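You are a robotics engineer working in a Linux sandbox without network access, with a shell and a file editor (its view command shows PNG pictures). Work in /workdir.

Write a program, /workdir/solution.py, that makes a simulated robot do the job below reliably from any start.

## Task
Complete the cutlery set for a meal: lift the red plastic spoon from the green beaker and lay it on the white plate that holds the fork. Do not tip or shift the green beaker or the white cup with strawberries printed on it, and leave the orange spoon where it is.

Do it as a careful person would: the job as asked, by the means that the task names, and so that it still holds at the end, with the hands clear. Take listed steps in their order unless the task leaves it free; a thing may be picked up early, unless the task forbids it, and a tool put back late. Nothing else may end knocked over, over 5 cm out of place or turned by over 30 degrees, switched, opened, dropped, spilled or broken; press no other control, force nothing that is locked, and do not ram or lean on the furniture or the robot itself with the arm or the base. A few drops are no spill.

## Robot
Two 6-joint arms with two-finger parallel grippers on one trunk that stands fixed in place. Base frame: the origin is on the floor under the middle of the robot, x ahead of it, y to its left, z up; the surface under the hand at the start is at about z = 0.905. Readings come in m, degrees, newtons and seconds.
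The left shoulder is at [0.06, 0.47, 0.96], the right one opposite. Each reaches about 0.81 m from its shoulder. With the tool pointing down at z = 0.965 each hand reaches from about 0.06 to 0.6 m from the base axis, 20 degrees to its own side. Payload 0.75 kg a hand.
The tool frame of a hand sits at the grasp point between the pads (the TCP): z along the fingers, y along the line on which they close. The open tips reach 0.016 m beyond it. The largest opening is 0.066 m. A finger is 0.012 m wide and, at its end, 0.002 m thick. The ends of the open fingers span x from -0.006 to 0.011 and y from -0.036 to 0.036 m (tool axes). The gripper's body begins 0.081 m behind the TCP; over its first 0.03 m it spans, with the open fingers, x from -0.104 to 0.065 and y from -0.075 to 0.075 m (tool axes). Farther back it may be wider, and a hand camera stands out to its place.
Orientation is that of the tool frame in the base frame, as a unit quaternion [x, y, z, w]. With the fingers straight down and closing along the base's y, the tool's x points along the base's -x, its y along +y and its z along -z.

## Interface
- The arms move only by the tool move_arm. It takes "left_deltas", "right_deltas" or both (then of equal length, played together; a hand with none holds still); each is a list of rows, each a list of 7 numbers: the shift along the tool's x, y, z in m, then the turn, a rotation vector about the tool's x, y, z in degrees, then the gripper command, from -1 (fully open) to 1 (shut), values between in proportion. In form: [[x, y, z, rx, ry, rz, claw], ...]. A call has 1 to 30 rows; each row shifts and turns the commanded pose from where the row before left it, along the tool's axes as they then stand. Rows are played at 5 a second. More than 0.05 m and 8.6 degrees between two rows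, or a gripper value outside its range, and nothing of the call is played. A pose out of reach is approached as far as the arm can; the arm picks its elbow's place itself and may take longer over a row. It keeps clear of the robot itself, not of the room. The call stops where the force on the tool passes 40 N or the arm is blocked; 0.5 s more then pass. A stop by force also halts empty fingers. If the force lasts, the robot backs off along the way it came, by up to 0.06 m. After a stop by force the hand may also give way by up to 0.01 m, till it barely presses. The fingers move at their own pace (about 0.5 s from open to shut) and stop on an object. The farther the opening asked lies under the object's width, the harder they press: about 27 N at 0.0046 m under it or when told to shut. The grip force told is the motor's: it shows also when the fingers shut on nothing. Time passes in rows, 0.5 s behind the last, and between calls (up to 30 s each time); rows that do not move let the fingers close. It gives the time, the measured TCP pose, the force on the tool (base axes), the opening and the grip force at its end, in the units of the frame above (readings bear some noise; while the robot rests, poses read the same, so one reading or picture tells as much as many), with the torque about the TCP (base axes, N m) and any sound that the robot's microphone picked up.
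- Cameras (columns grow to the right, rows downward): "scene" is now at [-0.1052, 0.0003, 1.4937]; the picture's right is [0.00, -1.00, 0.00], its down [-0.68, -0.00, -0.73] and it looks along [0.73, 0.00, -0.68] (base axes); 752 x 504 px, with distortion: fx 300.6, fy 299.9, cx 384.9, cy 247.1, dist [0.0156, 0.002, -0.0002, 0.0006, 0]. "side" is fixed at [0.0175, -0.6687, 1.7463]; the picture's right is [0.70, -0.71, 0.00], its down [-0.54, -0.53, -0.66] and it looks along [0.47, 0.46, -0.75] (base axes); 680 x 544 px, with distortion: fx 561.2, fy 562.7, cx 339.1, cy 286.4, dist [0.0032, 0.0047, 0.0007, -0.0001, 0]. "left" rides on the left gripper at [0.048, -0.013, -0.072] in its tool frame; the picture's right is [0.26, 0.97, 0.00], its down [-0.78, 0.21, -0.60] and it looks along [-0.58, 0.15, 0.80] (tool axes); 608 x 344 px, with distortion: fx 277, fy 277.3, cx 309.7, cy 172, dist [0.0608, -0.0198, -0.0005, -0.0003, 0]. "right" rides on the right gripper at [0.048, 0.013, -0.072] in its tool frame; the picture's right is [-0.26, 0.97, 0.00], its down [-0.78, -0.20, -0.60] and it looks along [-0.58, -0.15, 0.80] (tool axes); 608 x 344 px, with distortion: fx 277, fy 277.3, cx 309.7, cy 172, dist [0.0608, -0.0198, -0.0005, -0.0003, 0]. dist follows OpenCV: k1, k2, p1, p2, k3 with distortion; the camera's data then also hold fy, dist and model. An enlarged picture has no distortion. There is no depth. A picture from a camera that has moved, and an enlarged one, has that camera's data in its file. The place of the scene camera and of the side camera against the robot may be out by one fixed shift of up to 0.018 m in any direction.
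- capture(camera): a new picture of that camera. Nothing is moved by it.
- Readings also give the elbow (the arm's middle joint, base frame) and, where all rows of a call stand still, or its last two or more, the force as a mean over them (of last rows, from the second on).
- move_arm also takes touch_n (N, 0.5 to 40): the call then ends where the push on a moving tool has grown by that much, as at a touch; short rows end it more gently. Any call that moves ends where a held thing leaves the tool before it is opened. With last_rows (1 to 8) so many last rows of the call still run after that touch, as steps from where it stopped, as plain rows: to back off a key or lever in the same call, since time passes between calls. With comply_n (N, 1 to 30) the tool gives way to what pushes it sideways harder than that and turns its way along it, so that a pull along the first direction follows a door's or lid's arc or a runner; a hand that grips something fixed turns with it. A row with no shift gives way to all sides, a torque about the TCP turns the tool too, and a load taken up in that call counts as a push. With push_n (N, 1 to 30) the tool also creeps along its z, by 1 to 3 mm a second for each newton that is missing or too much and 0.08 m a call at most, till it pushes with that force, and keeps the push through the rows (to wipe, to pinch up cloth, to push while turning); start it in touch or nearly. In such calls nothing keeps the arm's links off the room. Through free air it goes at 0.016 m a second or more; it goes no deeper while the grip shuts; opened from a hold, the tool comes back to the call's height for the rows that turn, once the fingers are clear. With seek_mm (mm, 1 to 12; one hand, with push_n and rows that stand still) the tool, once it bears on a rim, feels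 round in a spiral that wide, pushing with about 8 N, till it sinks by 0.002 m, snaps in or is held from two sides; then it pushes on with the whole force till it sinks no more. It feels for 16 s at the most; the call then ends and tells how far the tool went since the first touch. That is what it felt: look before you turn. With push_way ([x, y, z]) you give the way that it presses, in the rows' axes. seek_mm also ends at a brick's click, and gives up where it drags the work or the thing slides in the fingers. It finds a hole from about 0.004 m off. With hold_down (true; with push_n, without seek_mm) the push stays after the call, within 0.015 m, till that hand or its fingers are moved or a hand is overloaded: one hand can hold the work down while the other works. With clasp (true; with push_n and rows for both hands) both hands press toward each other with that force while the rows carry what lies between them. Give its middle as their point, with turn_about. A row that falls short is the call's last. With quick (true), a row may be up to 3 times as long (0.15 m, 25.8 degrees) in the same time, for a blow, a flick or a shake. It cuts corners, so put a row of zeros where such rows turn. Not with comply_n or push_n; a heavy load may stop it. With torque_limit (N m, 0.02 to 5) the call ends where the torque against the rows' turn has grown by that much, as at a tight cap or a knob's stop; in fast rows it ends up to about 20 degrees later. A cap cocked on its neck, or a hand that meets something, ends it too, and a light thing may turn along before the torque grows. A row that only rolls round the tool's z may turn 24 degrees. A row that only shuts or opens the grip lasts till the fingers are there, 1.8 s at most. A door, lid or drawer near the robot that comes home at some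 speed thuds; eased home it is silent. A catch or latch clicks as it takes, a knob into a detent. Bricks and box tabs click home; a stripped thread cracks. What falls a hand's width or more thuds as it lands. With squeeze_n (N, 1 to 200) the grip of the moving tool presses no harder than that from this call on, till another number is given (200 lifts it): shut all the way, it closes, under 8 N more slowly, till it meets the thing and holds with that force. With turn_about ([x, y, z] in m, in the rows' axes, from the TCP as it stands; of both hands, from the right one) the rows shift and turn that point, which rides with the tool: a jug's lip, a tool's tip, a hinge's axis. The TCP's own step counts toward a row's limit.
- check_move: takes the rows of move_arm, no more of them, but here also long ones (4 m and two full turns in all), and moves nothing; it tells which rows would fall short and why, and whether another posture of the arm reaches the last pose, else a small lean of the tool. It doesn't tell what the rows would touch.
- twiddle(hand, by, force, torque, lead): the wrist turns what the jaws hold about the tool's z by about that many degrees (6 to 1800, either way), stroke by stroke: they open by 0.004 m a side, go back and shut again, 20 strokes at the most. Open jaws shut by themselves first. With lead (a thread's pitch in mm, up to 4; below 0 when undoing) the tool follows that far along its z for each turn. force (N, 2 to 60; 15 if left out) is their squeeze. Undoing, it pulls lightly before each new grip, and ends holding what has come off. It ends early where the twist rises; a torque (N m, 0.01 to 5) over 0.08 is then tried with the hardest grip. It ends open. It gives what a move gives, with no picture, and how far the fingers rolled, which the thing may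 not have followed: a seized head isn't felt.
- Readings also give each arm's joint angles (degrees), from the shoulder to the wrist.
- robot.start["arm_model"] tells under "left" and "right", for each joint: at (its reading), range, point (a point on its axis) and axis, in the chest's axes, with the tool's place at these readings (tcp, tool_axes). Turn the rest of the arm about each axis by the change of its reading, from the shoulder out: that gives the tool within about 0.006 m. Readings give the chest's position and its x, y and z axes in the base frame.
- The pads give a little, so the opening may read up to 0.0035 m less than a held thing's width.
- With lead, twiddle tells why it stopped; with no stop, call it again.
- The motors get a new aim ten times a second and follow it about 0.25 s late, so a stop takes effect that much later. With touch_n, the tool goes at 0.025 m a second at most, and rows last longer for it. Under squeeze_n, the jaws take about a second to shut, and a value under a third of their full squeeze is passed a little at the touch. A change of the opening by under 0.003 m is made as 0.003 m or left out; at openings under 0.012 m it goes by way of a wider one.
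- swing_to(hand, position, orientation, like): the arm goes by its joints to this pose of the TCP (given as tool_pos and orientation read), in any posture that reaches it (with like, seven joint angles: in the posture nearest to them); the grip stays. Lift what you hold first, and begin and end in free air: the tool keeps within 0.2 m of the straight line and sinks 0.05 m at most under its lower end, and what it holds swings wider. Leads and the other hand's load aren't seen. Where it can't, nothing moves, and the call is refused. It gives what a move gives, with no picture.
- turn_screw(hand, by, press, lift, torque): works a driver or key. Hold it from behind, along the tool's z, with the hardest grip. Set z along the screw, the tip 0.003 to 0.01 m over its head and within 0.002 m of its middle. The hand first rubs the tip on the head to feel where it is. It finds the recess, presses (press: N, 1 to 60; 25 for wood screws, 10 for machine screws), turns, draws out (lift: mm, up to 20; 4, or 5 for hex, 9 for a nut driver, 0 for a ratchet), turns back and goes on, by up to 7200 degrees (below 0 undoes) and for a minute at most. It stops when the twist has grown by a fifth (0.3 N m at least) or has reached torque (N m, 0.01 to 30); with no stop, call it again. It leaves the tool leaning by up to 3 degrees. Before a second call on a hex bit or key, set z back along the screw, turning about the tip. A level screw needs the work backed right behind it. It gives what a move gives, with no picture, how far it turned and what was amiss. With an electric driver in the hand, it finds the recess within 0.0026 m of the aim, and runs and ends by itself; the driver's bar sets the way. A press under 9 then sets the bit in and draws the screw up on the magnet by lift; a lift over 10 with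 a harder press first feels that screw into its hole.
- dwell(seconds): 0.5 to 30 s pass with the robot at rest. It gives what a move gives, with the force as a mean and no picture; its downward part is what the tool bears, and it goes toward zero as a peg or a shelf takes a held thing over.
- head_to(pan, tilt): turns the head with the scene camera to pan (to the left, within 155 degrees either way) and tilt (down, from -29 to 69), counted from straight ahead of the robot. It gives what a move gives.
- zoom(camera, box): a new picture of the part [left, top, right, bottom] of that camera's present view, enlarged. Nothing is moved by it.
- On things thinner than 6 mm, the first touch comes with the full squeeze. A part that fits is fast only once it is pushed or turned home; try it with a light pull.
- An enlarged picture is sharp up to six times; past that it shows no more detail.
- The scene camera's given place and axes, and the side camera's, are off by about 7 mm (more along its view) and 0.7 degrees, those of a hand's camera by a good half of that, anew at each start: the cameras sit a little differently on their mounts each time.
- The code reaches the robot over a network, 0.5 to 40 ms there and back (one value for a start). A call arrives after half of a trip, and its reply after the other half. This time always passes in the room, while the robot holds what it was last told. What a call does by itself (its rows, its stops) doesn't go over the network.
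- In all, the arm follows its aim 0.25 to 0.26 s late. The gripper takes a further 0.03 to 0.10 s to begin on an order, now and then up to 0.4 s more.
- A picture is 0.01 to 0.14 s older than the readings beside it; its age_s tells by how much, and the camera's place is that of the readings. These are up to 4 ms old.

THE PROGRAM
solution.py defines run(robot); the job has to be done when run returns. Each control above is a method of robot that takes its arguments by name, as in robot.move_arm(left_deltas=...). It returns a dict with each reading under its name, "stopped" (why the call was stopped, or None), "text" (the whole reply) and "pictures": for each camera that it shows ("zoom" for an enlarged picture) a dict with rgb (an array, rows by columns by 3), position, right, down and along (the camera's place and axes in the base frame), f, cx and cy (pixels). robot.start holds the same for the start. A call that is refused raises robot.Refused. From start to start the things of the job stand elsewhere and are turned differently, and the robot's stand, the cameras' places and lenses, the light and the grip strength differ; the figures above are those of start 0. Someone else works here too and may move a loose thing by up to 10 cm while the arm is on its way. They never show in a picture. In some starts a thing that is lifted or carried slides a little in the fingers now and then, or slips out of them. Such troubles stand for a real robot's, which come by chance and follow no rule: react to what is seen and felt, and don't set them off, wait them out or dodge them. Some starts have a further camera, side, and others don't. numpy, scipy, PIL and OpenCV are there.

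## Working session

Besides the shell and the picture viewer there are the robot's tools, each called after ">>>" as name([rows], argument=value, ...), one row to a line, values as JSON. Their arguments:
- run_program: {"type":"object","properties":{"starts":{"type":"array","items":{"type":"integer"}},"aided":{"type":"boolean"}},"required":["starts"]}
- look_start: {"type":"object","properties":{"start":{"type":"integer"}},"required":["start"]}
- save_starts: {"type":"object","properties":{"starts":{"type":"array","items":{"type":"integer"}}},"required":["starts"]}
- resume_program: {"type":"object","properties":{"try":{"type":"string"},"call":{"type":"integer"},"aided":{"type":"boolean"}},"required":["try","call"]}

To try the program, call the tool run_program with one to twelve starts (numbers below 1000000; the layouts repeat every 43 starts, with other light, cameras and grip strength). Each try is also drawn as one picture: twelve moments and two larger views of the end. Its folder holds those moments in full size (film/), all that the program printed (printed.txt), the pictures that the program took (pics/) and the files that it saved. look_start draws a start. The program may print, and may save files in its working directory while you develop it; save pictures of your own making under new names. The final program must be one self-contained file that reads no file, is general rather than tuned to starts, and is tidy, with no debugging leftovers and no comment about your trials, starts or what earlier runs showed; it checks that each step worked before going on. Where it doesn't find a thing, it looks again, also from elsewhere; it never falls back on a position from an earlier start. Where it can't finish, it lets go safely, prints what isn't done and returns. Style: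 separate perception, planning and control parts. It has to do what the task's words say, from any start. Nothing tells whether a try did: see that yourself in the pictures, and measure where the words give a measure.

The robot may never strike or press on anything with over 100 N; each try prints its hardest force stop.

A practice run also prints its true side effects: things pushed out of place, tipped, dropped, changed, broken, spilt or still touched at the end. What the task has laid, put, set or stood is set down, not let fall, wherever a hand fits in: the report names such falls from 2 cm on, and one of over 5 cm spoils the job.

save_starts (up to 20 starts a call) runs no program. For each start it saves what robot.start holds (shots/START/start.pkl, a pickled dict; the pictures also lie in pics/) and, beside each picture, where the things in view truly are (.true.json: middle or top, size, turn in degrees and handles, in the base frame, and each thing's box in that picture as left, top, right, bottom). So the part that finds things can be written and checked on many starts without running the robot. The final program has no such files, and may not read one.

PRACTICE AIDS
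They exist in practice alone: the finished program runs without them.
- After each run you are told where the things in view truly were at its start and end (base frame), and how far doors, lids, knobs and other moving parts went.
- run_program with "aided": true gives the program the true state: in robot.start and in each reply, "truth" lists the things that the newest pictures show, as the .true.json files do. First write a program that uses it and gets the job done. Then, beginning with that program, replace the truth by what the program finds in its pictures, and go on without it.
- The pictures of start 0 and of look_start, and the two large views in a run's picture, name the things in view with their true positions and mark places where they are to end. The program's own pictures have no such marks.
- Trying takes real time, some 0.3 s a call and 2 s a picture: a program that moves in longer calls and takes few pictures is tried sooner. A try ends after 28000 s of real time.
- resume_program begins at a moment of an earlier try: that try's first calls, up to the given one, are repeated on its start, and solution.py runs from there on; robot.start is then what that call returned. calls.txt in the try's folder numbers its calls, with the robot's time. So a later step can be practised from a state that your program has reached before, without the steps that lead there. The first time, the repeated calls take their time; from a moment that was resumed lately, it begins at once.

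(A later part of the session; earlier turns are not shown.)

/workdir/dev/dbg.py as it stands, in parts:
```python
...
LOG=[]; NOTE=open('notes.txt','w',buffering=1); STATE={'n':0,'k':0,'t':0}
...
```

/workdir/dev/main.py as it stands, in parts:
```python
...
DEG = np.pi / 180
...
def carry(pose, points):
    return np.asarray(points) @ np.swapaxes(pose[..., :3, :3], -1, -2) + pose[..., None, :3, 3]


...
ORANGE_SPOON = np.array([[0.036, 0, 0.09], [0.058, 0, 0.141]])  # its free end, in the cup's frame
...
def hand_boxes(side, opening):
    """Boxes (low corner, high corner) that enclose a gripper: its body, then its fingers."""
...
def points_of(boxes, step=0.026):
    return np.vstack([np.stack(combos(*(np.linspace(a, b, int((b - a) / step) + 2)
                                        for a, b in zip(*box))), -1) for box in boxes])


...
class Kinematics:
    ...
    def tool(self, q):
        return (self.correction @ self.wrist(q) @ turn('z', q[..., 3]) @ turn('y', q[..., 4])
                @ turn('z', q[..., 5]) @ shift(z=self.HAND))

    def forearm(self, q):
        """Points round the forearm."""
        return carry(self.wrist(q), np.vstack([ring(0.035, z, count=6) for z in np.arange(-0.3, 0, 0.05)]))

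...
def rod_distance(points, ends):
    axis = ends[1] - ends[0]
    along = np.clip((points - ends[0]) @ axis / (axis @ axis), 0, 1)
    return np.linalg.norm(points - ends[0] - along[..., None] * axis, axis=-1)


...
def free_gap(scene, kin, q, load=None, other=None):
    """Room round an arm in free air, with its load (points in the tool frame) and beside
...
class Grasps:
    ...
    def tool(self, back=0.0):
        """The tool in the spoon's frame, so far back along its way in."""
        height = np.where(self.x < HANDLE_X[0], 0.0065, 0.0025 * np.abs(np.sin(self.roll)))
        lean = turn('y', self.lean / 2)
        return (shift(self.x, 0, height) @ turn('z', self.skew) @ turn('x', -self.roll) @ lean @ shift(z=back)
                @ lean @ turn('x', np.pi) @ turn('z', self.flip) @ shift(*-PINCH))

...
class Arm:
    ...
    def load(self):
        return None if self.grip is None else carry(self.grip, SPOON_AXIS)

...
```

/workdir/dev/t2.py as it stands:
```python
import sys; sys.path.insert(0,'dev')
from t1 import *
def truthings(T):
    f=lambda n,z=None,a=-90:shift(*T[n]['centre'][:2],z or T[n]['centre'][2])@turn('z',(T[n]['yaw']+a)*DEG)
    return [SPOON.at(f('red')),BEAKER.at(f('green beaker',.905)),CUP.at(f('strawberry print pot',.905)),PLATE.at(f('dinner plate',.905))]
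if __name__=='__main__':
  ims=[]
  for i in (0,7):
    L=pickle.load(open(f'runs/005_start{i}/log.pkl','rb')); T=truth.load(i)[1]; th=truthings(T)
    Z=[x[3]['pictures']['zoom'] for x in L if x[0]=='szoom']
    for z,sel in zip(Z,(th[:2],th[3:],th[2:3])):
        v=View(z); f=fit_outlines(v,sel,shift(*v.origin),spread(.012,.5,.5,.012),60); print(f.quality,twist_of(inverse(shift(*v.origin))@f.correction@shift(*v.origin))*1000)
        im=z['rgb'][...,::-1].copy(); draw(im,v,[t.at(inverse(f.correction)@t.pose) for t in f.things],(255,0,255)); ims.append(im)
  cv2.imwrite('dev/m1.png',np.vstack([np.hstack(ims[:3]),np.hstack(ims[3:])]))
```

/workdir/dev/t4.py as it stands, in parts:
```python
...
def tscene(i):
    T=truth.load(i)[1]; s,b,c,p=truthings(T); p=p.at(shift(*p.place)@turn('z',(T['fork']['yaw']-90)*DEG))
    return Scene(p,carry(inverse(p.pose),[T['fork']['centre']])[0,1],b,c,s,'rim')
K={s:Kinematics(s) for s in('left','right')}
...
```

>>> run_program(starts=[57,46,100,83,53,127,81,85,54,61,77,89])

```text
start 57: the program ran to its end; ended at 102 s after 70 calls; force stops 0; side effects: none; picture: runs/014_start57/film.png
truly, at the start (base frame, m): baby spoon middle [0.549, -0.067, 0.993], turned 55.0 degrees; dinner plate middle [0.56, 0.15, 0.914], turned 90.0 degrees; green beaker middle [0.519, -0.046, 0.948], turned 55.0 degrees; strawberry print pot middle [0.48, -0.212, 0.955], turned -162.0 degrees; used green bowl middle [0.29, -0.86, 0.936], turned 130.0 degrees; fork middle [0.524, 0.198, 0.919], turned 89.0 degrees; blender speed dial middle [0.22, -0.997, 0.99], turned to 0.0 degrees (shut 0.0, open 120.0); dishwasher power button middle [0.162, -0.74, 0.771], slid to -0.0 (shut 0.0, open 0.002); dishwasher program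 dial middle [0.102, -0.731, 0.777], turned to 0.0 degrees (shut 0.0, open 240.0); used side plate middle [0.04, -0.9, 0.914], turned 130.0 degrees; baby spoon middle [0.471, -0.185, 0.977], turned -162.0 degrees; blender middle [0.22, -1.09, 0.98], turned -180.0 degrees; batter jug middle [0.756, -0.65, 0.965], turned -100.0 degrees
truly, at the end (base frame, m): baby spoon middle [0.557, 0.144, 0.912], turned -89.0 degrees; dinner plate middle [0.56, 0.15, 0.914], turned 90.0 degrees; green beaker middle [0.519, -0.046, 0.948], turned 55.0 degrees; strawberry print pot middle [0.48, -0.212, 0.955], turned -162.0 degrees; baby spoon middle [0.471, -0.185, 0.977], turned -162.0 degrees; fork middle [0.524, 0.198, 0.919], turned 89.0 degrees; used green bowl middle [0.29, -0.86, 0.936], turned 130.0 degrees
truly, parts that move: blender speed dial turns from 0 (shut) to 120 (open) degrees: 0 at the start, 0 to 0 on the way, 0 at the end; dishwasher power button slides from 0 (shut) to 2 (open) mm: -0 at the start, -0 to -0 on the way, -0 at the end; dishwasher program dial turns from 0 (shut) to 240 (open) degrees: 0 at the start, 0 to 0 on the way, 0 at the end; inner bench cabinet drawer slides from 0 (shut) to 380 (open) mm: 0 at the start, 0 to 0 on the way, 0 at the end; thermometer power button slides from 0 (shut) to 3 (open) mm: -0 at the start, -0 to -0 on the way, -0 at the end; dial turns from 0 (shut) to 355 (open) degrees: 0 at the start, 0 to 0 on the way, 0 at the end; top end bench drawer slides from 0 (shut) to 380 (open) mm: 0 at the start, 0 to 0 on the way, 0 at the end
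The red spoon lies on the plate.

start 46: the program ran to its end; ended at 56 s after 49 calls; force stops 0; side effects: none; picture: runs/014_start46/film.png
truly, at the start (base frame, m): baby spoon middle [0.489, 0.018, 0.993], turned 112.0 degrees; dinner plate middle [0.56, 0.2, 0.914], turned 90.0 degrees; green beaker middle [0.455, 0.004, 0.948], turned 112.0 degrees; strawberry print pot middle [0.601, -0.309, 0.955], turned -13.0 degrees; used green bowl middle [0.29, -0.81, 0.936], turned 130.0 degrees; fork middle [0.524, 0.248, 0.919], turned 89.0 degrees; batter jug middle [0.756, -0.6, 0.965], turned -100.0 degrees; baby spoon middle [0.594, -0.336, 0.977], turned -14.0 degrees; measuring jug middle [0.742, -0.82, 0.975], turned 150.0 degrees
truly, at the end (base frame, m): baby spoon middle [0.562, 0.186, 0.912], turned 91.0 degrees; dinner plate middle [0.56, 0.2, 0.914], turned 90.0 degrees; green beaker middle [0.455, 0.004, 0.948], turned 112.0 degrees; strawberry print pot middle [0.601, -0.309, 0.955], turned -13.0 degrees; baby spoon middle [0.594, -0.336, 0.977], turned -14.0 degrees; used green bowl middle [0.29, -0.81, 0.936], turned 130.0 degrees; fork middle [0.524, 0.248, 0.919], turned 89.0 degrees
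truly, parts that move: thermometer power button slides from 0 (shut) to 3 (open) mm: -0 at the start, -0 to -0 on the way, -0 at the end; dial turns from 0 (shut) to 355 (open) degrees: 0 at the start, 0 to 0 on the way, 0 at the end; top end bench drawer slides from 0 (shut) to 380 (open) mm: 0 at the start, 0 to 0 on the way, 0 at the end
The red spoon lies on the plate.

start 100: the program ran to its end; ended at 66 s after 53 calls; force stops 0; side effects: none; picture: runs/014_start100/film.png
truly, at the start (base frame, m): baby spoon middle [0.549, -0.067, 0.993], turned 55.0 degrees; dinner plate middle [0.56, 0.15, 0.914], turned 90.0 degrees; green beaker middle [0.519, -0.046, 0.948], turned 55.0 degrees; strawberry print pot middle [0.48, -0.212, 0.955], turned -162.0 degrees; fork middle [0.524, 0.198, 0.919], turned 89.0 degrees; used green bowl middle [0.29, -0.86, 0.936], turned 130.0 degrees; dishwasher program dial middle [0.102, -0.731, 0.777], turned to 0.0 degrees (shut 0.0, open 240.0); baby spoon middle [0.471, -0.185, 0.977], turned -162.0 degrees
truly, at the end (base frame, m): baby spoon middle [0.563, 0.149, 0.912], turned 93.0 degrees; dinner plate middle [0.56, 0.15, 0.914], turned 90.0 degrees; green beaker middle [0.519, -0.046, 0.948], turned 55.0 degrees; strawberry print pot middle [0.48, -0.212, 0.955], turned -162.0 degrees; baby spoon middle [0.471, -0.185, 0.977], turned -162.0 degrees; fork middle [0.524, 0.198, 0.919], turned 89.0 degrees; used green bowl middle [0.29, -0.86, 0.936], turned 130.0 degrees
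truly, parts that move: dishwasher program dial turns from 0 (shut) to 240 (open) degrees: 0 at the start, 0 to 0 on the way, 0 at the end; top end bench drawer slides from 0 (shut) to 380 (open) mm: 0 at the start, 0 to 0 on the way, 0 at the end; thermometer power button slides from 0 (shut) to 3 (open) mm: -0 at the start, -0 to -0 on the way, -0 at the end; dial turns from 0 (shut) to 355 (open) degrees: 0 at the start, 0 to 0 on the way, 0 at the end; label maker print button slides from 0 (shut) to 3 (open) mm: -0 at the start, -0 to -0 on the way, -0 at the end
The red spoon lies on the plate.

start 83: the program ran to its end; ended at 66 s after 48 calls; force stops 0; side effects: none; picture: runs/014_start83/film.png
truly, at the start (base frame, m): baby spoon middle [0.555, -0.025, 0.993], turned 170.0 degrees; dinner plate middle [0.56, 0.2, 0.914], turned 90.0 degrees; green beaker middle [0.548, -0.062, 0.948], turned 170.0 degrees; strawberry print pot middle [0.564, -0.248, 0.955], turned -75.0 degrees; fork middle [0.524, 0.248, 0.919], turned 89.0 degrees; baby spoon middle [0.537, -0.255, 0.977], turned -75.0 degrees
truly, at the end (base frame, m): baby spoon middle [0.558, 0.186, 0.912], turned -92.0 degrees; dinner plate middle [0.56, 0.199, 0.914], turned 91.0 degrees; green beaker middle [0.548, -0.062, 0.948], turned 170.0 degrees; strawberry print pot middle [0.564, -0.248, 0.955], turned -75.0 degrees; baby spoon middle [0.537, -0.255, 0.977], turned -75.0 degrees; used green bowl middle [0.29, -0.81, 0.936], turned 130.0 degrees; fork middle [0.524, 0.247, 0.919], turned 89.0 degrees; dishwasher power button middle [0.162, -0.69, 0.771], slid to -0.0 (shut 0.0, open 0.002); dishwasher program dial middle [0.102, -0.681, 0.777],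 turned to 0.0 degrees (shut 0.0, open 240.0)
truly, parts that move: dishwasher power button slides from 0 (shut) to 2 (open) mm: -0 at the start, -0 to -0 on the way, -0 at the end; thermometer power button slides from 0 (shut) to 3 (open) mm: -0 at the start, -0 to -0 on the way, -0 at the end; top end bench drawer slides from 0 (shut) to 380 (open) mm: 0 at the start, 0 to 0 on the way, 0 at the end; dial turns from 0 (shut) to 355 (open) degrees: 0 at the start, 0 to 0 on the way, 0 at the end; dishwasher program dial turns from 0 (shut) to 240 (open) degrees: 0 at the start, 0 to 0 on the way, 0 at the end
The red spoon lies on the plate.

start 53: the program ran to its end; ended at 57 s after 52 calls; force stops 0; side effects: none; picture: runs/014_start53/film.png
truly, at the start (base frame, m): baby spoon middle [0.624, 0.017, 0.993], turned -95.0 degrees; dinner plate middle [0.56, 0.2, 0.914], turned 90.0 degrees; green beaker middle [0.661, 0.014, 0.948], turned -95.0 degrees; strawberry print pot middle [0.484, -0.112, 0.955], turned -83.0 degrees; baby spoon middle [0.456, -0.116, 0.977], turned -83.0 degrees; fork middle [0.524, 0.248, 0.919], turned 89.0 degrees; green sponge middle [0.732, 0.223, 0.92]; probe thermometer middle [0.726, 0.3, 0.913], turned -174.0 degrees; thermometer power button middle [0.717, 0.386, 0.924], slid to -0.0 (shut 0.0, open 0.003)
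truly, at the end (base frame, m): baby spoon middle [0.56, 0.181, 0.921], turned -4.0 degrees; dinner plate middle [0.56, 0.2, 0.914], turned 90.0 degrees; green beaker middle [0.661, 0.014, 0.948], turned -95.0 degrees; strawberry print pot middle [0.484, -0.112, 0.955], turned -83.0 degrees; fork middle [0.524, 0.248, 0.919], turned 89.0 degrees; used green bowl middle [0.29, -0.81, 0.936], turned 130.0 degrees; dishwasher power button middle [0.162, -0.69, 0.771], slid to -0.0 (shut 0.0, open 0.002); baby spoon middle [0.456, -0.116, 0.977], turned -83.0 degrees
truly, parts that move: thermometer power button slides from 0 (shut) to 3 (open) mm: -0 at the start, -0 to -0 on the way, -0 at the end; dishwasher power button slides from 0 (shut) to 2 (open) mm: -0 at the start, -0 to -0 on the way, -0 at the end; top end bench drawer slides from 0 (shut) to 380 (open) mm: 0 at the start, 0 to 0 on the way, 0 at the end; dial turns from 0 (shut) to 355 (open) degrees: 0 at the start, 0 to 0 on the way, 0 at the end
The red spoon lies on the plate.

start 127: the program ran to its end; ended at 111 s after 75 calls; force stops 0; side effects: none; picture: runs/014_start127/film.png
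truly, at the start (base frame, m): baby spoon middle [0.587, -0.124, 0.993], turned 43.0 degrees; dinner plate middle [0.61, 0.2, 0.914], turned 90.0 degrees; green beaker middle [0.562, -0.097, 0.948], turned 43.0 degrees; strawberry print pot middle [0.582, -0.266, 0.955], turned 105.0 degrees; used green bowl middle [0.34, -0.81, 0.936], turned 130.0 degrees; fork middle [0.574, 0.248, 0.919], turned 89.0 degrees; dishwasher power button middle [0.212, -0.69, 0.771], slid to -0.0 (shut 0.0, open 0.002); used side plate middle [0.09, -0.85, 0.914], turned 130.0 degrees; blender middle [0.27, -1.04, 0.98], turned -180.0 degrees; dishwasher program dial middle [0.152, -0.681, 0.777], turned to 0.0 degrees (shut 0.0, open 240.0)
truly, at the end (base frame, m): baby spoon middle [0.616, 0.184, 0.914], turned -93.0 degrees; dinner plate middle [0.61, 0.2, 0.914], turned 90.0 degrees; green beaker middle [0.557, -0.1, 0.948], turned 30.0 degrees; strawberry print pot middle [0.582, -0.266, 0.955], turned 105.0 degrees; used green bowl middle [0.34, -0.81, 0.936], turned 130.0 degrees; fork middle [0.574, 0.248, 0.919], turned 89.0 degrees; baby spoon middle [0.609, -0.259, 0.977], turned 105.0 degrees; dishwasher power button middle [0.212, -0.69, 0.771], slid to -0.0 (shut 0.0, open 0.002); dishwasher program dial middle [0.152, -0.681, 0.777], turned to 0.0 degrees (shut 0.0, open 240.0)
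truly, parts that move: dishwasher power button slides from 0 (shut) to 2 (open) mm: -0 at the start, -0 to -0 on the way, -0 at the end; dishwasher program dial turns from 0 (shut) to 240 (open) degrees: 0 at the start, 0 to 0 on the way, 0 at the end; inner bench cabinet drawer slides from 0 (shut) to 380 (open) mm: 0 at the start, 0 to 0 on the way, 0 at the end; thermometer power button slides from 0 (shut) to 3 (open) mm: -0 at the start, -0 to -0 on the way, -0 at the end; top end bench drawer slides from 0 (shut) to 380 (open) mm: 0 at the start, 0 to 0 on the way, 0 at the end; dial turns from 0 (shut) to 355 (open) degrees: 0 at the start, 0 to 0 on the way, 0 at the end
The red spoon lies on the plate.

start 81: the program ran to its end; ended at 99 s after 70 calls; force stops 0; side effects: none; picture: runs/014_start81/film.png
truly, at the start (base frame, m): baby spoon middle [0.664, -0.091, 0.993], turned 68.0 degrees; dinner plate middle [0.61, 0.15, 0.914], turned 90.0 degrees; green beaker middle [0.63, -0.077, 0.948], turned 68.0 degrees; strawberry print pot middle [0.557, -0.296, 0.955], turned -88.0 degrees; baby spoon middle [0.529, -0.297, 0.977], turned -88.0 degrees; fork middle [0.574, 0.198, 0.919], turned 89.0 degrees
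truly, at the end (base frame, m): baby spoon middle [0.612, 0.134, 0.913], turned -91.0 degrees; dinner plate middle [0.61, 0.15, 0.914], turned 90.0 degrees; green beaker middle [0.63, -0.077, 0.948], turned 68.0 degrees; strawberry print pot middle [0.557, -0.296, 0.955], turned -88.0 degrees; baby spoon middle [0.529, -0.297, 0.977], turned -88.0 degrees; used green bowl middle [0.34, -0.86, 0.936], turned 130.0 degrees
truly, parts that move: inner bench cabinet drawer slides from 0 (shut) to 380 (open) mm: 0 at the start, 0 to 0 on the way, 0 at the end; thermometer power button slides from 0 (shut) to 3 (open) mm: -0 at the start, -0 to -0 on the way, -0 at the end; top end bench drawer slides from 0 (shut) to 380 (open) mm: 0 at the start, 0 to 0 on the way, 0 at the end; dial turns from 0 (shut) to 355 (open) degrees: 0 at the start, 0 to 0 on the way, 0 at the end
The red spoon lies on the plate.

start 85: the program ran to its end; ended at 104 s after 73 calls; force stops 0; side effects: none; picture: runs/014_start85/film.png
truly, at the start (base frame, m): baby spoon middle [0.532, -0.072, 0.993], turned 84.0 degrees; dinner plate middle [0.56, 0.15, 0.914], turned 90.0 degrees; green beaker middle [0.495, -0.068, 0.948], turned 84.0 degrees; strawberry print pot middle [0.526, -0.243, 0.955], turned -88.0 degrees; used green bowl middle [0.29, -0.86, 0.936], turned 130.0 degrees; fork middle [0.524, 0.198, 0.919], turned 89.0 degrees; blender speed dial middle [0.22, -0.997, 0.99], turned to 0.0 degrees (shut 0.0, open 120.0); dishwasher power button middle [0.162, -0.74, 0.771], slid to -0.0 (shut 0.0, open 0.002); dishwasher program dial middle [0.102, -0.731, 0.777], turned to 0.0 degrees (shut 0.0, open 240.0); used side plate middle [0.04, -0.9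, 0.914], turned 130.0 degrees; blender jug middle [0.195, -1.09, 1.158], turned -180.0 degrees; blender middle [0.22, -1.09, 0.98], turned -180.0 degrees; batter jug middle [0.756, -0.65, 0.965], turned -100.0 degrees
truly, at the end (base frame, m): baby spoon middle [0.559, 0.133, 0.913], turned -92.0 degrees; dinner plate middle [0.56, 0.15, 0.914], turned 90.0 degrees; green beaker middle [0.495, -0.068, 0.948], turned 84.0 degrees; strawberry print pot middle [0.526, -0.243, 0.955], turned -88.0 degrees; baby spoon middle [0.498, -0.244, 0.977], turned -88.0 degrees; fork middle [0.524, 0.198, 0.919], turned 89.0 degrees; used green bowl middle [0.29, -0.86, 0.936], turned 130.0 degrees
truly, parts that move: blender speed dial turns from 0 (shut) to 120 (open) degrees: 0 at the start, 0 to 0 on the way, 0 at the end; dishwasher power button slides from 0 (shut) to 2 (open) mm: -0 at the start, -0 to -0 on the way, -0 at the end; dishwasher program dial turns from 0 (shut) to 240 (open) degrees: 0 at the start, 0 to 0 on the way, 0 at the end; inner bench cabinet drawer slides from 0 (shut) to 380 (open) mm: 0 at the start, 0 to 0 on the way, 0 at the end; thermometer power button slides from 0 (shut) to 3 (open) mm: -0 at the start, -0 to -0 on the way, -0 at the end; top end bench drawer slides from 0 (shut) to 380 (open) mm: 0 at the start, 0 to 0 on the way, 0 at the end; dial turns from 0 (shut) to 355 (open) degrees: 0 at the start, 0 to 0 on the way, 0 at the end
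The red spoon lies on the plate.

start 54: the program ran to its end; ended at 100 s after 68 calls; force stops 0; side effects: none; picture: runs/014_start54/film.png
truly, at the start (base frame, m): baby spoon middle [0.666, -0.067, 0.993], turned 174.0 degrees; dinner plate middle [0.61, 0.15, 0.914], turned 90.0 degrees; green beaker middle [0.662, -0.104, 0.948], turned 174.0 degrees; strawberry print pot middle [0.648, -0.359, 0.955], turned -105.0 degrees; fork middle [0.574, 0.198, 0.919], turned 89.0 degrees
truly, at the end (base frame, m): baby spoon middle [0.618, 0.14, 0.914], turned -88.0 degrees; dinner plate middle [0.61, 0.15, 0.914], turned 90.0 degrees; green beaker middle [0.662, -0.104, 0.948], turned 174.0 degrees; strawberry print pot middle [0.648, -0.359, 0.955], turned -105.0 degrees; baby spoon middle [0.621, -0.352, 0.977], turned -105.0 degrees; used green bowl middle [0.34, -0.86, 0.936], turned 130.0 degrees
truly, parts that move: inner bench cabinet drawer slides from 0 (shut) to 380 (open) mm: 0 at the start, 0 to 0 on the way, 0 at the end; thermometer power button slides from 0 (shut) to 3 (open) mm: -0 at the start, -0 to -0 on the way, -0 at the end; top end bench drawer slides from 0 (shut) to 380 (open) mm: 0 at the start, 0 to 0 on the way, 0 at the end; dial turns from 0 (shut) to 355 (open) degrees: 0 at the start, 0 to 0 on the way, 0 at the end
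The red spoon lies on the plate.

start 61: the program ran to its end; ended at 93 s after 69 calls; force stops 0; side effects: none; picture: runs/014_start61/film.png
truly, at the start (base frame, m): baby spoon middle [0.591, -0.032, 0.993], turned 129.0 degrees; dinner plate middle [0.56, 0.2, 0.914], turned 90.0 degrees; green beaker middle [0.562, -0.055, 0.948], turned 129.0 degrees; strawberry print pot middle [0.564, -0.282, 0.955], turned 27.0 degrees; used green bowl middle [0.29, -0.81, 0.936], turned 130.0 degrees; fork middle [0.524, 0.248, 0.919], turned 89.0 degrees; used side plate middle [0.04, -0.85, 0.914], turned 130.0 degrees; blender middle [0.22, -1.04, 0.98], turned -180.0 degrees; batter jug middle [0.756, -0.6, 0.965], turned -100.0 degrees; measuring jug middle [0.742, -0.82, 0.975], turned 150.0 degrees
truly, at the end (base frame, m): baby spoon middle [0.552, 0.185, 0.914], turned -94.0 degrees; dinner plate middle [0.56, 0.2, 0.914], turned 90.0 degrees; green beaker middle [0.562, -0.055, 0.948], turned 129.0 degrees; strawberry print pot middle [0.564, -0.282, 0.955], turned 27.0 degrees; baby spoon middle [0.577, -0.307, 0.977], turned 27.0 degrees; fork middle [0.524, 0.248, 0.919], turned 89.0 degrees; used green bowl middle [0.29, -0.81, 0.936], turned 130.0 degrees; dishwasher power button middle [0.162, -0.69, 0.771], slid to -0.0 (shut 0.0, open 0.002)
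truly, parts that move: dishwasher power button slides from 0 (shut) to 2 (open) mm: -0 at the start, -0 to -0 on the way, -0 at the end; inner bench cabinet drawer slides from 0 (shut) to 380 (open) mm: 0 at the start, 0 to 0 on the way, 0 at the end; thermometer power button slides from 0 (shut) to 3 (open) mm: -0 at the start, -0 to -0 on the way, -0 at the end; top end bench drawer slides from 0 (shut) to 380 (open) mm: 0 at the start, 0 to 0 on the way, 0 at the end; dial turns from 0 (shut) to 355 (open) degrees: 0 at the start, 0 to 0 on the way, 0 at the end
The red spoon lies on the plate.

start 77: the program ran to its end; ended at 97 s after 71 calls; force stops 0; side effects: none; picture: runs/014_start77/film.png
truly, at the start (base frame, m): baby spoon middle [0.666, -0.064, 0.993], turned 50.0 degrees; dinner plate middle [0.56, 0.15, 0.914], turned 90.0 degrees; green beaker middle [0.638, -0.04, 0.948], turned 50.0 degrees; strawberry print pot middle [0.489, -0.333, 0.955], turned 151.0 degrees; fork middle [0.524, 0.198, 0.919], turned 89.0 degrees; baby spoon middle [0.503, -0.308, 0.977], turned 151.0 degrees
truly, at the end (base frame, m): baby spoon middle [0.557, 0.133, 0.913], turned 85.0 degrees; dinner plate middle [0.56, 0.15, 0.914], turned 90.0 degrees; green beaker middle [0.638, -0.04, 0.948], turned 50.0 degrees; strawberry print pot middle [0.489, -0.333, 0.955], turned 151.0 degrees; baby spoon middle [0.497, -0.319, 0.971], turned 158.0 degrees; fork middle [0.524, 0.198, 0.919], turned 89.0 degrees; used green bowl middle [0.29, -0.86, 0.936], turned 130.0 degrees
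truly, parts that move: inner bench cabinet drawer slides from 0 (shut) to 380 (open) mm: 0 at the start, 0 to 0 on the way, 0 at the end; salad spinner crank turns from 0 (shut) to 360 (open) degrees: 0 at the start, 0 to 0 on the way, 0 at the end; thermometer power button slides from 0 (shut) to 3 (open) mm: -0 at the start, -0 to -0 on the way, -0 at the end; top end bench drawer slides from 0 (shut) to 380 (open) mm: 0 at the start, 0 to 0 on the way, 0 at the end; dial turns from 0 (shut) to 355 (open) degrees: 0 at the start, 0 to 0 on the way, 0 at the end
The red spoon lies on the plate.

start 89: the program ran to its end; ended at 60 s after 50 calls; force stops 0; side effects: none; picture: runs/014_start89/film.png
truly, at the start (base frame, m): baby spoon middle [0.489, 0.018, 0.993], turned 112.0 degrees; dinner plate middle [0.56, 0.2, 0.914], turned 90.0 degrees; green beaker middle [0.455, 0.004, 0.948], turned 112.0 degrees; strawberry print pot middle [0.601, -0.309, 0.955], turned -13.0 degrees; fork middle [0.524, 0.248, 0.919], turned 89.0 degrees; baby spoon middle [0.594, -0.336, 0.977], turned -14.0 degrees
truly, at the end (base frame, m): baby spoon middle [0.564, 0.186, 0.913], turned 92.0 degrees; dinner plate middle [0.56, 0.2, 0.914], turned 90.0 degrees; green beaker middle [0.455, 0.004, 0.948], turned 112.0 degrees; strawberry print pot middle [0.601, -0.309, 0.955], turned -13.0 degrees; used green bowl middle [0.29, -0.81, 0.936], turned 130.0 degrees; baby spoon middle [0.594, -0.336, 0.977], turned -14.0 degrees; fork middle [0.524, 0.248, 0.919], turned 89.0 degrees; dishwasher power button middle [0.162, -0.69, 0.771], slid to -0.0 (shut 0.0, open 0.002); dishwasher program dial middle [0.102, -0.681, 0.777], turned to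 0.0 degrees (shut 0.0, open 240.0)
truly, parts that move: dishwasher power button slides from 0 (shut) to 2 (open) mm: -0 at the start, -0 to -0 on the way, -0 at the end; dishwasher program dial turns from 0 (shut) to 240 (open) degrees: 0 at the start, 0 to 0 on the way, 0 at the end; thermometer power button slides from 0 (shut) to 3 (open) mm: -0 at the start, -0 to -0 on the way, -0 at the end; dial turns from 0 (shut) to 355 (open) degrees: 0 at the start, 0 to 0 on the way, 0 at the end; top end bench drawer slides from 0 (shut) to 380 (open) mm: 0 at the start, 0 to 0 on the way, 0 at the end; label maker print button slides from 0 (shut) to 3 (open) mm: -0 at the start, -0 to -0 on the way, -0 at the end
The red spoon lies on the plate.
```

```bash
cd /workdir && for s in 53 127 77 61 46; do echo == $s; grep -v "settle" runs/014_start$s/notes.txt | cut -c1-125; done
```

```text
== 53
[7 5s] survey rim spoon[622.1  29.5 993. ] beaker[658.9  26.7] cup[480.7 -98. ] plate[559.1 212.1]
[9 12s]   fit01 r99 q [96. 95.] [128, 61] d [-6.1 11.  -3.1] [-1.1 -0.1  2.2]
[9 12s] TAKE left x50 roll-18 lean42 flip0 skew0 cam [-3.   1.8  6. ]
[15 18s]   fit02 r45 q [91. 95.] [131, 58] d [ 1.1 -0.6  1.4] [-0.2  0.3 -0.1]
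[18 20s]   fit03 r27 q [88. 95.] [132, 64] d [-0.7 -0.3 -0.8] [ 0.1 -0.  -0.1]
[24 26s]   fit04 r21 q [89. 92.] [121, 63] d [-0.3 -0.2  0.1] [ 0.1  0.1 -0.1]
[26 32s] shut l first 0.0144 4.1s opening 13.7 force 20.7
[28 34s]   fit05 r40 q [100.] [30] d [-1.4  0.4 -2.6] [ 0.4  0.9 -0.2]
[28 34s]   fit06 r40 q [100.] [31] d [-1.6  0.5 -2.6] [0.1 0.1 0.2]
[28 34s] check_grip l opening 13.7 pinch[52.  -1.3  3.4] roll-14 lean41 skew-0
[30 36s]   fit07 r40 q [50.] [28] d [0.6 0.1 0. ] [0.2 3.5 0.1]
[30 36s]   fit08 r40 q [100.] [26] d [ 0.8 -0.3 -0.1] [ 0.2  1.  -0.5]
[30 36s] check_grip l opening 12.9 pinch[53.9 -1.4  2.9] roll-24 lean40 skew0
[33 36s]   fit09 r99 q [100.] [50] d [1.4 2.7 1. ] [-1.4  0.4  1.1]
[41 44s] touch_down l None read z 0.9402 corrected [502.5 188.  938.1]
[42 46s] ease_off z 0.9414
[44 49s] lay done
[52 57s] survey floor spoon[567.8 182.3 914.8] beaker[655.4  13. ] cup[ 477.3 -113.2] plate[555.4 198.1]
[52 57s] END
== 127
[5 4s] survey rim spoon[ 582.4 -121.3  992.9] beaker[557.4 -94.8] cup[ 576.7 -263.7] plate[604.7 201.4]
[7 13s]   fit01 r99 q [99. 96.] [152, 67] d [-4.   2.8  0.2] [-0.7 -1.1  1.4]
[7 13s] TAKE right x30 roll-24 lean-42 flip0 skew0 cam [ 2.4 -0.6  2. ]
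[12 18s]   fit02 r45 q [ 99. 100.] [119, 27] d [ 0.6  0.4 -1.4] [ 0.  -0.4 -0.2]
[14 19s]   fit03 r27 q [ 96. 100.] [100, 20] d [ 0.2  0.3 -0.2] [-0.  -0.1 -0. ]
[16 21s]   fit04 r21 q [ 87. 100.] [85, 19] d [ 0.6  0.5 -0.7] [ 0.1  0.  -0. ]
[19 27s] shut r first 0.0032 4.3s opening 2.4 force 28.3
[21 29s]   fit05 r40 q [80.] [25] d [ 0.9 -0.2 -0.1] [ 0.3  4.3 -0. ]
[21 29s]   fit06 r40 q [65.] [26] d [ 1.5 -0.7 -1. ] [ 0.8  6.1 -0.4]
[21 29s] check_grip r opening 2.4 pinch[31.8 -1.6  0.1] roll86 lean-46 skew0
[25 46s]   fit07 r40 q [100.] [26] d [-1.   0.4  0.8] [ 0.1 -2.1  0.2]
[25 46s]   fit08 r40 q [100.] [27] d [-0.9  0.5  1. ] [-0.2 -2.5  0.2]
[25 46s] check_grip r opening 2.4 pinch[31.4 -0.4 -0.4] roll85 lean-44 skew-0
[27 52s]   fit09 r99 q [99.] [123] d [ -9.9 -12.8  -0.1] [-1.9  1.3 -4.1]
[27 52s] TAKE left x60 roll0 lean9 flip0 skew0 cam [-0.6  0.6  2. ]
[30 54s]   fit10 r45 q [94.] [121] d [ 0.2  3.  -0.4] [-0.5 -0.1  0.4]
[32 56s]   fit11 r27 q [99.] [122] d [0.6 0.2 0.1] [-0.1 -0.   0. ]
[35 59s]   fit12 r21 q [98.] [122] d [ 0.6  0.7 -0.2] [-0. -0.  0.]
[38 66s] shut l first 0.0148 4.0s opening 14.2 force 24.3
[39 66s]   fit13 r40 q [74.] [19] d [ 0.   0.2 -0.4] [0.  0.2 0.1]
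[39 66s]   fit14 r40 q [74.] [19] d [ 0.   0.2 -0.4] [0.  0.2 0.1]
[39 66s] check_grip l opening 14.2 pinch[60.3 -0.2  0.4] roll-0 lean9 skew-0
[45 78s]   fit15 r40 q [44.] [16] d [ 0.1  0.2 -0.5] [ 0.  -0.6 -0. ]
[45 78s]   fit16 r40 q [75.] [16] d [-0.1  0.6 -2.1] [-0.2 -5.6 -0.4]
[45 78s] check_grip l opening 14.2 pinch[61.5 -0.8  2.5] roll-1 lean14 skew0
[47 83s]   fit17 r40 q [100.] [29] d [-2.2 -0.6  1.9] [0.1 3.8 0.2]
[47 83s]   fit18 r40 q [100.] [27] d [-2.  -1.1  2.8] [0.  5.3 0.1]
[47 83s] check_grip l opening 13.6 pinch[53.5  0.6  1.2] roll-0 lean11 skew-0
[51 85s]   fit19 r99 q [100.] [46] d [2.8 5.7 3.5] [-0.1  2.2 -0.7]
[62 94s] touch_down l None read z 0.9283 corrected [560.  187.9 923.4]
[67 98s] ease_off z 0.9292
[69 102s] lay done
[75 111s] survey floor spoon[619.8 185.  912.4] beaker[ 557.3 -100.1] cup[ 579.7 -263.6] plate[610.3 199.7]
[75 111s] END
== 77
[5 5s] survey rim spoon[688.9 -69.4 992.9] beaker[657.3 -45.3] cup[ 508.7 -339. ] plate[576.2 143.8]
[7 13s]   fit01 r99 q [99. 97.] [149, 69] d [-17.7   1.9   4.8] [-0.3 -1.4 -0.9]
[7 13s] TAKE right x50 roll-78 lean6 flip1 skew0 cam [-1.8 -1.2 -6. ]
[10 17s]   fit02 r45 q [100. 100.] [50, 10] d [ 1.6 -7.5  3.3] [2.3 0.2 1. ]
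[13 20s]   fit03 r27 q [100. 100.] [61, 19] d [0.8 0.4 1.2] [0.5 0.  0.2]
[16 23s]   fit04 r21 q [ 97. 100.] [69, 18] d [0.5 0.1 0.8] [ 0.3 -0.   0. ]
[18 29s] shut r first 0.0031 4.6s opening 2.4 force 28.0
[20 31s]   fit05 r40 q [100.] [36] d [-0.  -0.8 -1.5] [ 0.4 -2.  -0.1]
[20 31s]   fit06 r40 q [70.] [33] d [ 1.2 -1.3 -2.9] [ 0.7  7.8 -1. ]
[20 31s] check_grip r opening 2.4 pinch[50.5 -2.1 -0.6] roll-83 lean4 skew-0
[22 38s]   fit07 r40 q [100.] [35] d [ 0.1 -0.9 -1.7] [ 0.6  0.1 -0.4]
[22 38s]   fit08 r40 q [100.] [36] d [ 0.  -0.3 -0.7] [ 0.1 -0.2 -0.2]
[22 38s] check_grip r opening 2.4 pinch[50.8 -3.8 -0.4] roll-82 lean4 skew-0
[24 44s]   fit09 r99 q [98.] [121] d [ -4.9 -18.1  -2.4] [-2.3 -0.  -1.2]
[24 44s] TAKE left x-12 roll0 lean-18 flip1 skew0 cam [ 1.2 -1.8 -2. ]
[27 46s]   fit10 r45 q [94.] [71] d [1.2 2.5 0.3] [-0.  -0.2  0.6]
[32 51s]   fit11 r27 q [95.] [79] d [ 0.  -1.3 -1. ] [-0.  -0.1  0. ]
[34 53s]   fit12 r21 q [93.] [83] d [ 0.3 -0.2 -0.2] [-0. -0.  0.]
[37 60s] shut l first 0.008 4.3s opening 8.0 force 17.0
[38 60s]   fit13 r40 q [94.] [36] d [0.5 0.1 1.3] [-0.2 -1.5 -0. ]
[38 60s]   fit14 r40 q [94.] [36] d [0.5 0.1 1.3] [-0.2 -1.5 -0. ]
[38 60s] check_grip l opening 8.0 pinch[-12.2   0.2  -1.3] roll-4 lean-19 skew-0
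[44 71s]   fit15 r40 q [94.] [36] d [-0.2  0.3 -0.2] [-0.   0.5  0.5]
[44 71s]   fit16 r40 q [94.] [36] d [-0.2  0.3 -0.1] [0.2 0.4 0.6]
[44 71s] check_grip l opening 8.0 pinch[-11.5   0.4  -1.1] roll-5 lean-19 skew1
[46 73s]   fit17 r40 q [100.] [36] d [0.4 0.1 0.6] [-0.2 -0.4  0. ]
[46 73s]   fit18 r40 q [100.] [36] d [ 0.5 -0.2  1.2] [-0.2 -0.  -0.4]
[46 73s] check_grip l opening 8.0 pinch[-12.1   0.3  -1.8] roll-5 lean-19 skew-0
[49 73s]   fit19 r99 q [100.] [55] d [-4.4 -8.4 -1.4] [ 0.  -1.3  0.1]
[58 82s] touch_down l None read z 0.9261 corrected [545.3 130.4 929.6]
[63 86s] ease_off z 0.9295
[65 89s] lay done
[71 97s] survey floor spoon[551.8 129.5 912.6] beaker[635.8 -42.6] cup[ 487.7 -335.9] plate[554.5 146.5]
[71 97s] END
== 61
[5 4s] survey rim spoon[579.9 -39.8 993. ] beaker[551.4 -62.7] cup[ 550.  -289.9] plate[552.7 193. ]
[7 13s]   fit01 r99 q [100. 100.] [115, 76] d [11.5  0.5 -1. ] [ 1.2  2.  -0.8]
[7 13s] TAKE right x-40 roll0 lean-36 flip1 skew0 cam [ 3.  -1.8 -2. ]
[10 17s]   fit02 r45 q [100. 100.] [140, 37] d [-0.6  0.4 -0.7] [-0.  -0.1 -0.2]
[13 19s]   fit03 r27 q [100.  95.] [139, 40] d [-0.2  0.4  0.2] [ 0. -0. -0.]
[17 24s]   fit04 r21 q [100.  89.] [134, 38] d [-0.5  0.5  0.1] [ 0.   0.  -0.1]
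[22 32s] shut r first 0.0252 3.4s opening 24.1 force 30.1
[24 34s]   fit05 r40 q [100.] [92] d [-1.6  0.2 -3. ] [-1.5 -0.2  0.1]
[24 34s]   fit06 r40 q [100.] [92] d [-1.6  0.2 -3. ] [-1.5 -0.2  0.1]
[24 34s] check_grip r opening 24.1 pinch[-41.7   0.5   9.9] roll1 lean-36 skew-1
[27 40s]   fit07 r40 q [100.] [91] d [-0.5  0.  -0.6] [-0.4 -0.  -0.2]
[27 40s]   fit08 r40 q [100.] [92] d [-0.5 -0.1 -0.6] [ 1.1  0.  -0.2]
[27 40s] check_grip r opening 24.1 pinch[-41.6   0.2  10.6] roll0 lean-36 skew-0
[29 45s]   fit09 r99 q [100.] [101] d [-18.7   6.9  -6.9] [0.2 0.5 4. ]
[29 45s] TAKE left x60 roll0 lean27 flip0 skew0 cam [ 2.4 -1.2 -2. ]
[32 48s]   fit10 r45 q [96.] [105] d [-2.5 -3.2 -2.4] [ 0.2 -0.1  0.5]
[34 49s]   fit11 r27 q [94.] [108] d [-0.  -0.4 -0.1] [0.1 0.  0.2]
[36 50s]   fit12 r21 q [93.] [109] d [ 0.2 -0.   0.1] [-0.   0.1 -0. ]
[39 56s] shut l first 0.0147 3.7s opening 14.0 force 28.2
[40 56s]   fit13 r40 q [100.] [29] d [ 0.6  0.2 -0.1] [-0.1  0.6 -0.4]
[40 56s]   fit14 r40 q [100.] [29] d [ 0.6  0.2 -0.1] [-0.1  0.6 -0.4]
[40 56s] check_grip l opening 14.0 pinch[61.9 -0.2 -0.2] roll-1 lean26 skew0
[46 68s]   fit15 r40 q [100.] [32] d [-0.1  0.   0. ] [-0.1 -0.1 -0.3]
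[46 68s]   fit16 r40 q [100.] [32] d [-0.1 -0.1  0.3] [ 0.  -0.1  0. ]
[46 68s] check_grip l opening 14.0 pinch[61.6 -0.  -0.2] roll-1 lean26 skew0
[48 72s]   fit17 r40 q [100.] [26] d [-0.1  0.2 -0.6] [-0.1  0.1 -0.3]
[48 72s]   fit18 r40 q [100.] [26] d [-0.1  0.1 -0.5] [ 0.   0.1 -0. ]
[48 72s] check_grip l opening 14.0 pinch[62.2 -0.2  0.3] roll-1 lean26 skew0
[51 72s]   fit19 r99 q [100.] [51] d [-5.5 -7.4 -2.1] [ 0.2 -2.8  0.8]
[59 80s] touch_down l None read z 0.9264 corrected [497.9 189.9 931.7]
[61 82s] ease_off z 0.9296
[63 86s] lay done
[69 93s] survey floor spoon[554.4 185.9 912.9] beaker[560.2 -55.3] cup[ 557.  -280.8] plate[561.3 200.5]
[69 93s] END
== 46
[5 4s] survey rim spoon[489.2  25.1 992.9] beaker[454.3  10.5] cup[ 610.2 -304.2] plate[554.8 206.9]
[7 12s]   fit01 r99 q [100. 100.] [145, 76] d [-6.5  6.9  0.3] [-1.3 -0.7 -3.2]
[7 12s] TAKE left x30 roll24 lean-24 flip1 skew0 cam [-2.4  1.2  2. ]
[11 16s]   fit02 r45 q [100. 100.] [57, 14] d [ 2.3 -6.5  0.2] [ 0.4  0.3 -0.2]
[15 20s]   fit03 r27 q [100. 100.] [65, 21] d [-0.1 -0.7 -0.4] [ 0.   0.  -0.1]
[18 23s]   fit04 r21 q [100. 100.] [76, 32] d [-0.1 -0.4 -0.2] [ 0. -0. -0.]
[21 29s] shut l first 0.0126 3.9s opening 11.5 force 30.8
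[23 31s]   fit05 r40 q [100.] [32] d [ 0.2 -0.1  0.3] [-0.2 -0.5 -0.5]
[23 31s]   fit06 r40 q [100.] [33] d [-0.5  0.2 -0.8] [-0.2 -1.  -0.3]
[23 31s] check_grip l opening 11.5 pinch[29.8 -0.1  0.6] roll1 lean-24 skew-0
[25 34s]   fit07 r40 q [100.] [32] d [ 0.9 -0.3  0.3] [-0.3  1.  -0.7]
[25 34s]   fit08 r40 q [100.] [35] d [ 0.7 -0.3  0.2] [-0.2  2.  -0.6]
[25 34s] check_grip l opening 11.5 pinch[27.8 -0.3 -0. ] roll0 lean-23 skew-1
[28 34s]   fit09 r99 q [100.] [48] d [ 3.5  0.1 -1.4] [ 0.2  1.4 -0.6]
[38 43s] touch_down l None read z 0.9289 corrected [584.9 184.1 927.7]
[41 45s] ease_off z 0.9301
[43 49s] lay done
[49 56s] survey floor spoon[553.1 185.4 912.7] beaker[451.7   2.8] cup[ 605.2 -310.1] plate[551.5 198.9]
[49 56s] END
```

```bash
cd /workdir && cat > dev/t8.py <<'EOF'
import sys,pickle; sys.path.insert(0,'dev')
from t4 import *
np.set_printoptions(precision=1,suppress=True,linewidth=200)
def joints(r,k): return np.delete(r[f'{k.side}_joint angles'],2)*k.mirror*DEG
if __name__=='__main__':
  run=sys.argv[1]; i=int(run.split('start')[1])%43; sc=tscene(i); start,LOG=pickle.load(open(run+'/log.pkl','rb'))
  for n,(name,k,r) in enumerate(LOG,1):
    if name not in('move_arm','swing_to'): continue
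    side=k.get('hand') or ('left' if 'left_deltas' in k else 'right'); kin=K[side]; q=joints(r,kin); op=r[side+'_opening']
    B=hand_boxes(side,op); T=kin.tool(q); rod=carry(sc.cup.pose,ORANGE_SPOON)
    d=[rod_distance(carry(T,points_of(b[None],0.008)),rod).min()*1000 for b in B[:5]]; P=carry(T,points_of(B[5:],0.008))
    print(n,side[0],np.round(q/DEG),f"op{op*1000:.1f} F{r[side+'_finger_force']} orange",np.round(d),f"fing{rod_distance(P,rod).min()*1000:.0f} fore{rod_distance(kin.forearm(q),rod).min()*1000:.0f} gap{free_gap(sc,kin,q)*1000:.0f}",r[side+'_contact_force'])
EOF
python3 dev/t8.py runs/014_start77 | head -18; python3 dev/t8.py runs/014_start53 | cut -c1-70 | tail -20
```

```text
1 l [ -0. -25. 100.  -0. 106.   0.] op66.0 F0.1 orange [729. 791. 762. 763. 792.] fing737 fore818 gap196 [9.7, -1.0, 6.3]
2 r [  0. -25. 100.  -0. 106.   0.] op66.0 F0.1 orange [293. 355. 276. 302. 362.] fing281 fore414 gap196 [11.6, 0.6, 8.3]
6 r [30. 28. 70. 44. 29. 27.] op66.0 F0.0 orange [ 75. 160. 106.  85.  90.] fing108 fore118 gap47 [-17.3, -9.6, -1.9]
8 r [18. 45. 62. 87. 39. -6.] op40.0 F0.1 orange [104. 116. 142.  51.  29.] fing137 fore9 gap-9 [-21.6, -5.8, 1.9]
9 r [18. 47. 58. 89. 39. -6.] op40.0 F0.1 orange [115. 127. 150.  62.  32.] fing148 fore7 gap-11 [-21.7, -9.3, 1.6]
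11 r [20. 51. 52. 90. 37. -6.] op40.0 F0.0 orange [135. 148. 160.  83.  29.] fing168 fore23 gap3 [-23.1, -10.4, 2.4]
12 r [20. 51. 52. 90. 37. -7.] op40.0 F0.0 orange [134. 146. 161.  81.  31.] fing167 fore22 gap3 [3.1, 1.5, -5.5]
14 r [20. 54. 47. 88. 36. -4.] op40.0 F0.1 orange [145. 157. 169.  92.  34.] fing177 fore19 gap1 [-23.9, -10.2, 3.1]
15 r [20. 54. 46. 88. 36. -3.] op40.0 F0.0 orange [146. 159. 170.  94.  35.] fing179 fore17 gap-1 [-24.4, -9.0, 2.9]
17 r [20. 54. 46. 88. 37. -3.] op3.1 F5.0 orange [147. 159. 171.  94.  35.] fing179 fore16 gap-2 [-14.2, -5.8, 2.0]
18 r [20. 54. 46. 88. 37. -3.] op2.4 F28.0 orange [147. 159. 171.  94.  35.] fing179 fore16 gap-2 [-15.0, -5.7, 0.9]
19 r [20. 49. 46. 88. 37. -4.] op2.4 F28.0 orange [134. 153. 161.  82.  30.] fing166 fore27 gap9 [17.3, 6.5, -6.0]
21 r [33. 31. 58. 38. 41. 16.] op2.4 F28.1 orange [114. 189. 169. 134. 138.] fing169 fore142 gap67 [-8.7, -4.2, 1.8]
23 l [-45.  22.  64. -12.  62. -17.] op66.0 F0.1 orange [339. 376. 352. 363. 425.] fing299 fore502 gap117 [-11.5, 13.1, -5.9]
25 l [-44.  24.  66.  -9.  40. -18.] op40.0 F0.1 orange [329. 342. 365. 365. 420.] fing279 fore492 gap123 [1.7, -2.9, 6.8]
26 l [-43.  26.  65. -10.  39. -18.] op40.0 F0.0 orange [322. 335. 359. 358. 412.] fing275 fore484 gap111 [-13.6, 12.8, -4.4]
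28 l [-44.  29.  62.  -9.  39. -19.] op40.0 F0.1 orange [304. 320. 342. 341. 395.] fing261 fore467 gap94 [-14.6, 14.3, -5.0]
29 l [-44.  29.  61.  -9.  39. -19.] op40.0 F0.0 orange [300. 315. 337. 336. 391.] fing256 fore464 gap93 [-13.2, 13.5, -5.5]
22 l [-46.  41.  50.  20.  48. -58.] op39.9 F0.1 orange [108. 124. 211
23 l [-46.  41.  50.  20.  48. -59.] op39.9 F0.1 orange [109. 123. 212
25 l [-46.  41.  50.  21.  48. -59.] op14.4 F3.0 orange [110. 124. 213
26 l [-46.  41.  50.  21.  47. -59.] op13.7 F20.7 orange [110. 124. 21
27 l [-46.  35.  50.  21.  48. -59.] op13.7 F20.6 orange [145. 140. 24
29 l [-41.   8.  96.  37.  40. -62.] op12.9 F19.4 orange [243. 283. 31
34 l [-41.  17.  96.  36.  39. -63.] op12.9 F19.3 orange [230. 276. 29
35 l [-41.  17.  96.  36.  39. -63.] op12.9 F19.1 orange [230. 275. 29
36 l [-41.  18.  96.  36.  39. -63.] op12.9 F18.8 orange [229. 275. 29
37 l [-41.  18.  96.  36.  39. -63.] op12.9 F19.1 orange [228. 275. 29
38 l [-41.  18.  97.  36.  38. -63.] op12.9 F18.9 orange [228. 276. 28
39 l [-41.  19.  97.  36.  38. -62.] op2.3 F22.1 orange [228. 276. 289
40 l [-41.  19.  96.  36.  38. -62.] op2.3 F21.7 orange [228. 276. 289
41 l [-41.  19.  96.  36.  38. -63.] op2.3 F21.9 orange [228. 276. 288
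42 l [-41.  18.  96.  36.  39. -63.] op2.3 F22.3 orange [228. 276. 289
43 l [-41.  18.  96.  36.  39. -63.] op18.2 F0.0 orange [228. 276. 288
44 l [-41.  10.  96.  36.  39. -62.] op18.2 F0.1 orange [238. 280. 311
45 l [ -0. -27.  99.   0. 106.  -0.] op18.2 F0.1 orange [561. 617. 602
46 l [ -0. -26. 100.  -0. 106.  -0.] op18.2 F0.1 orange [559. 614. 599
47 l [ -0. -26. 100.  -0. 106.  -0.] op66.1 F0.0 orange [558. 614. 599
```

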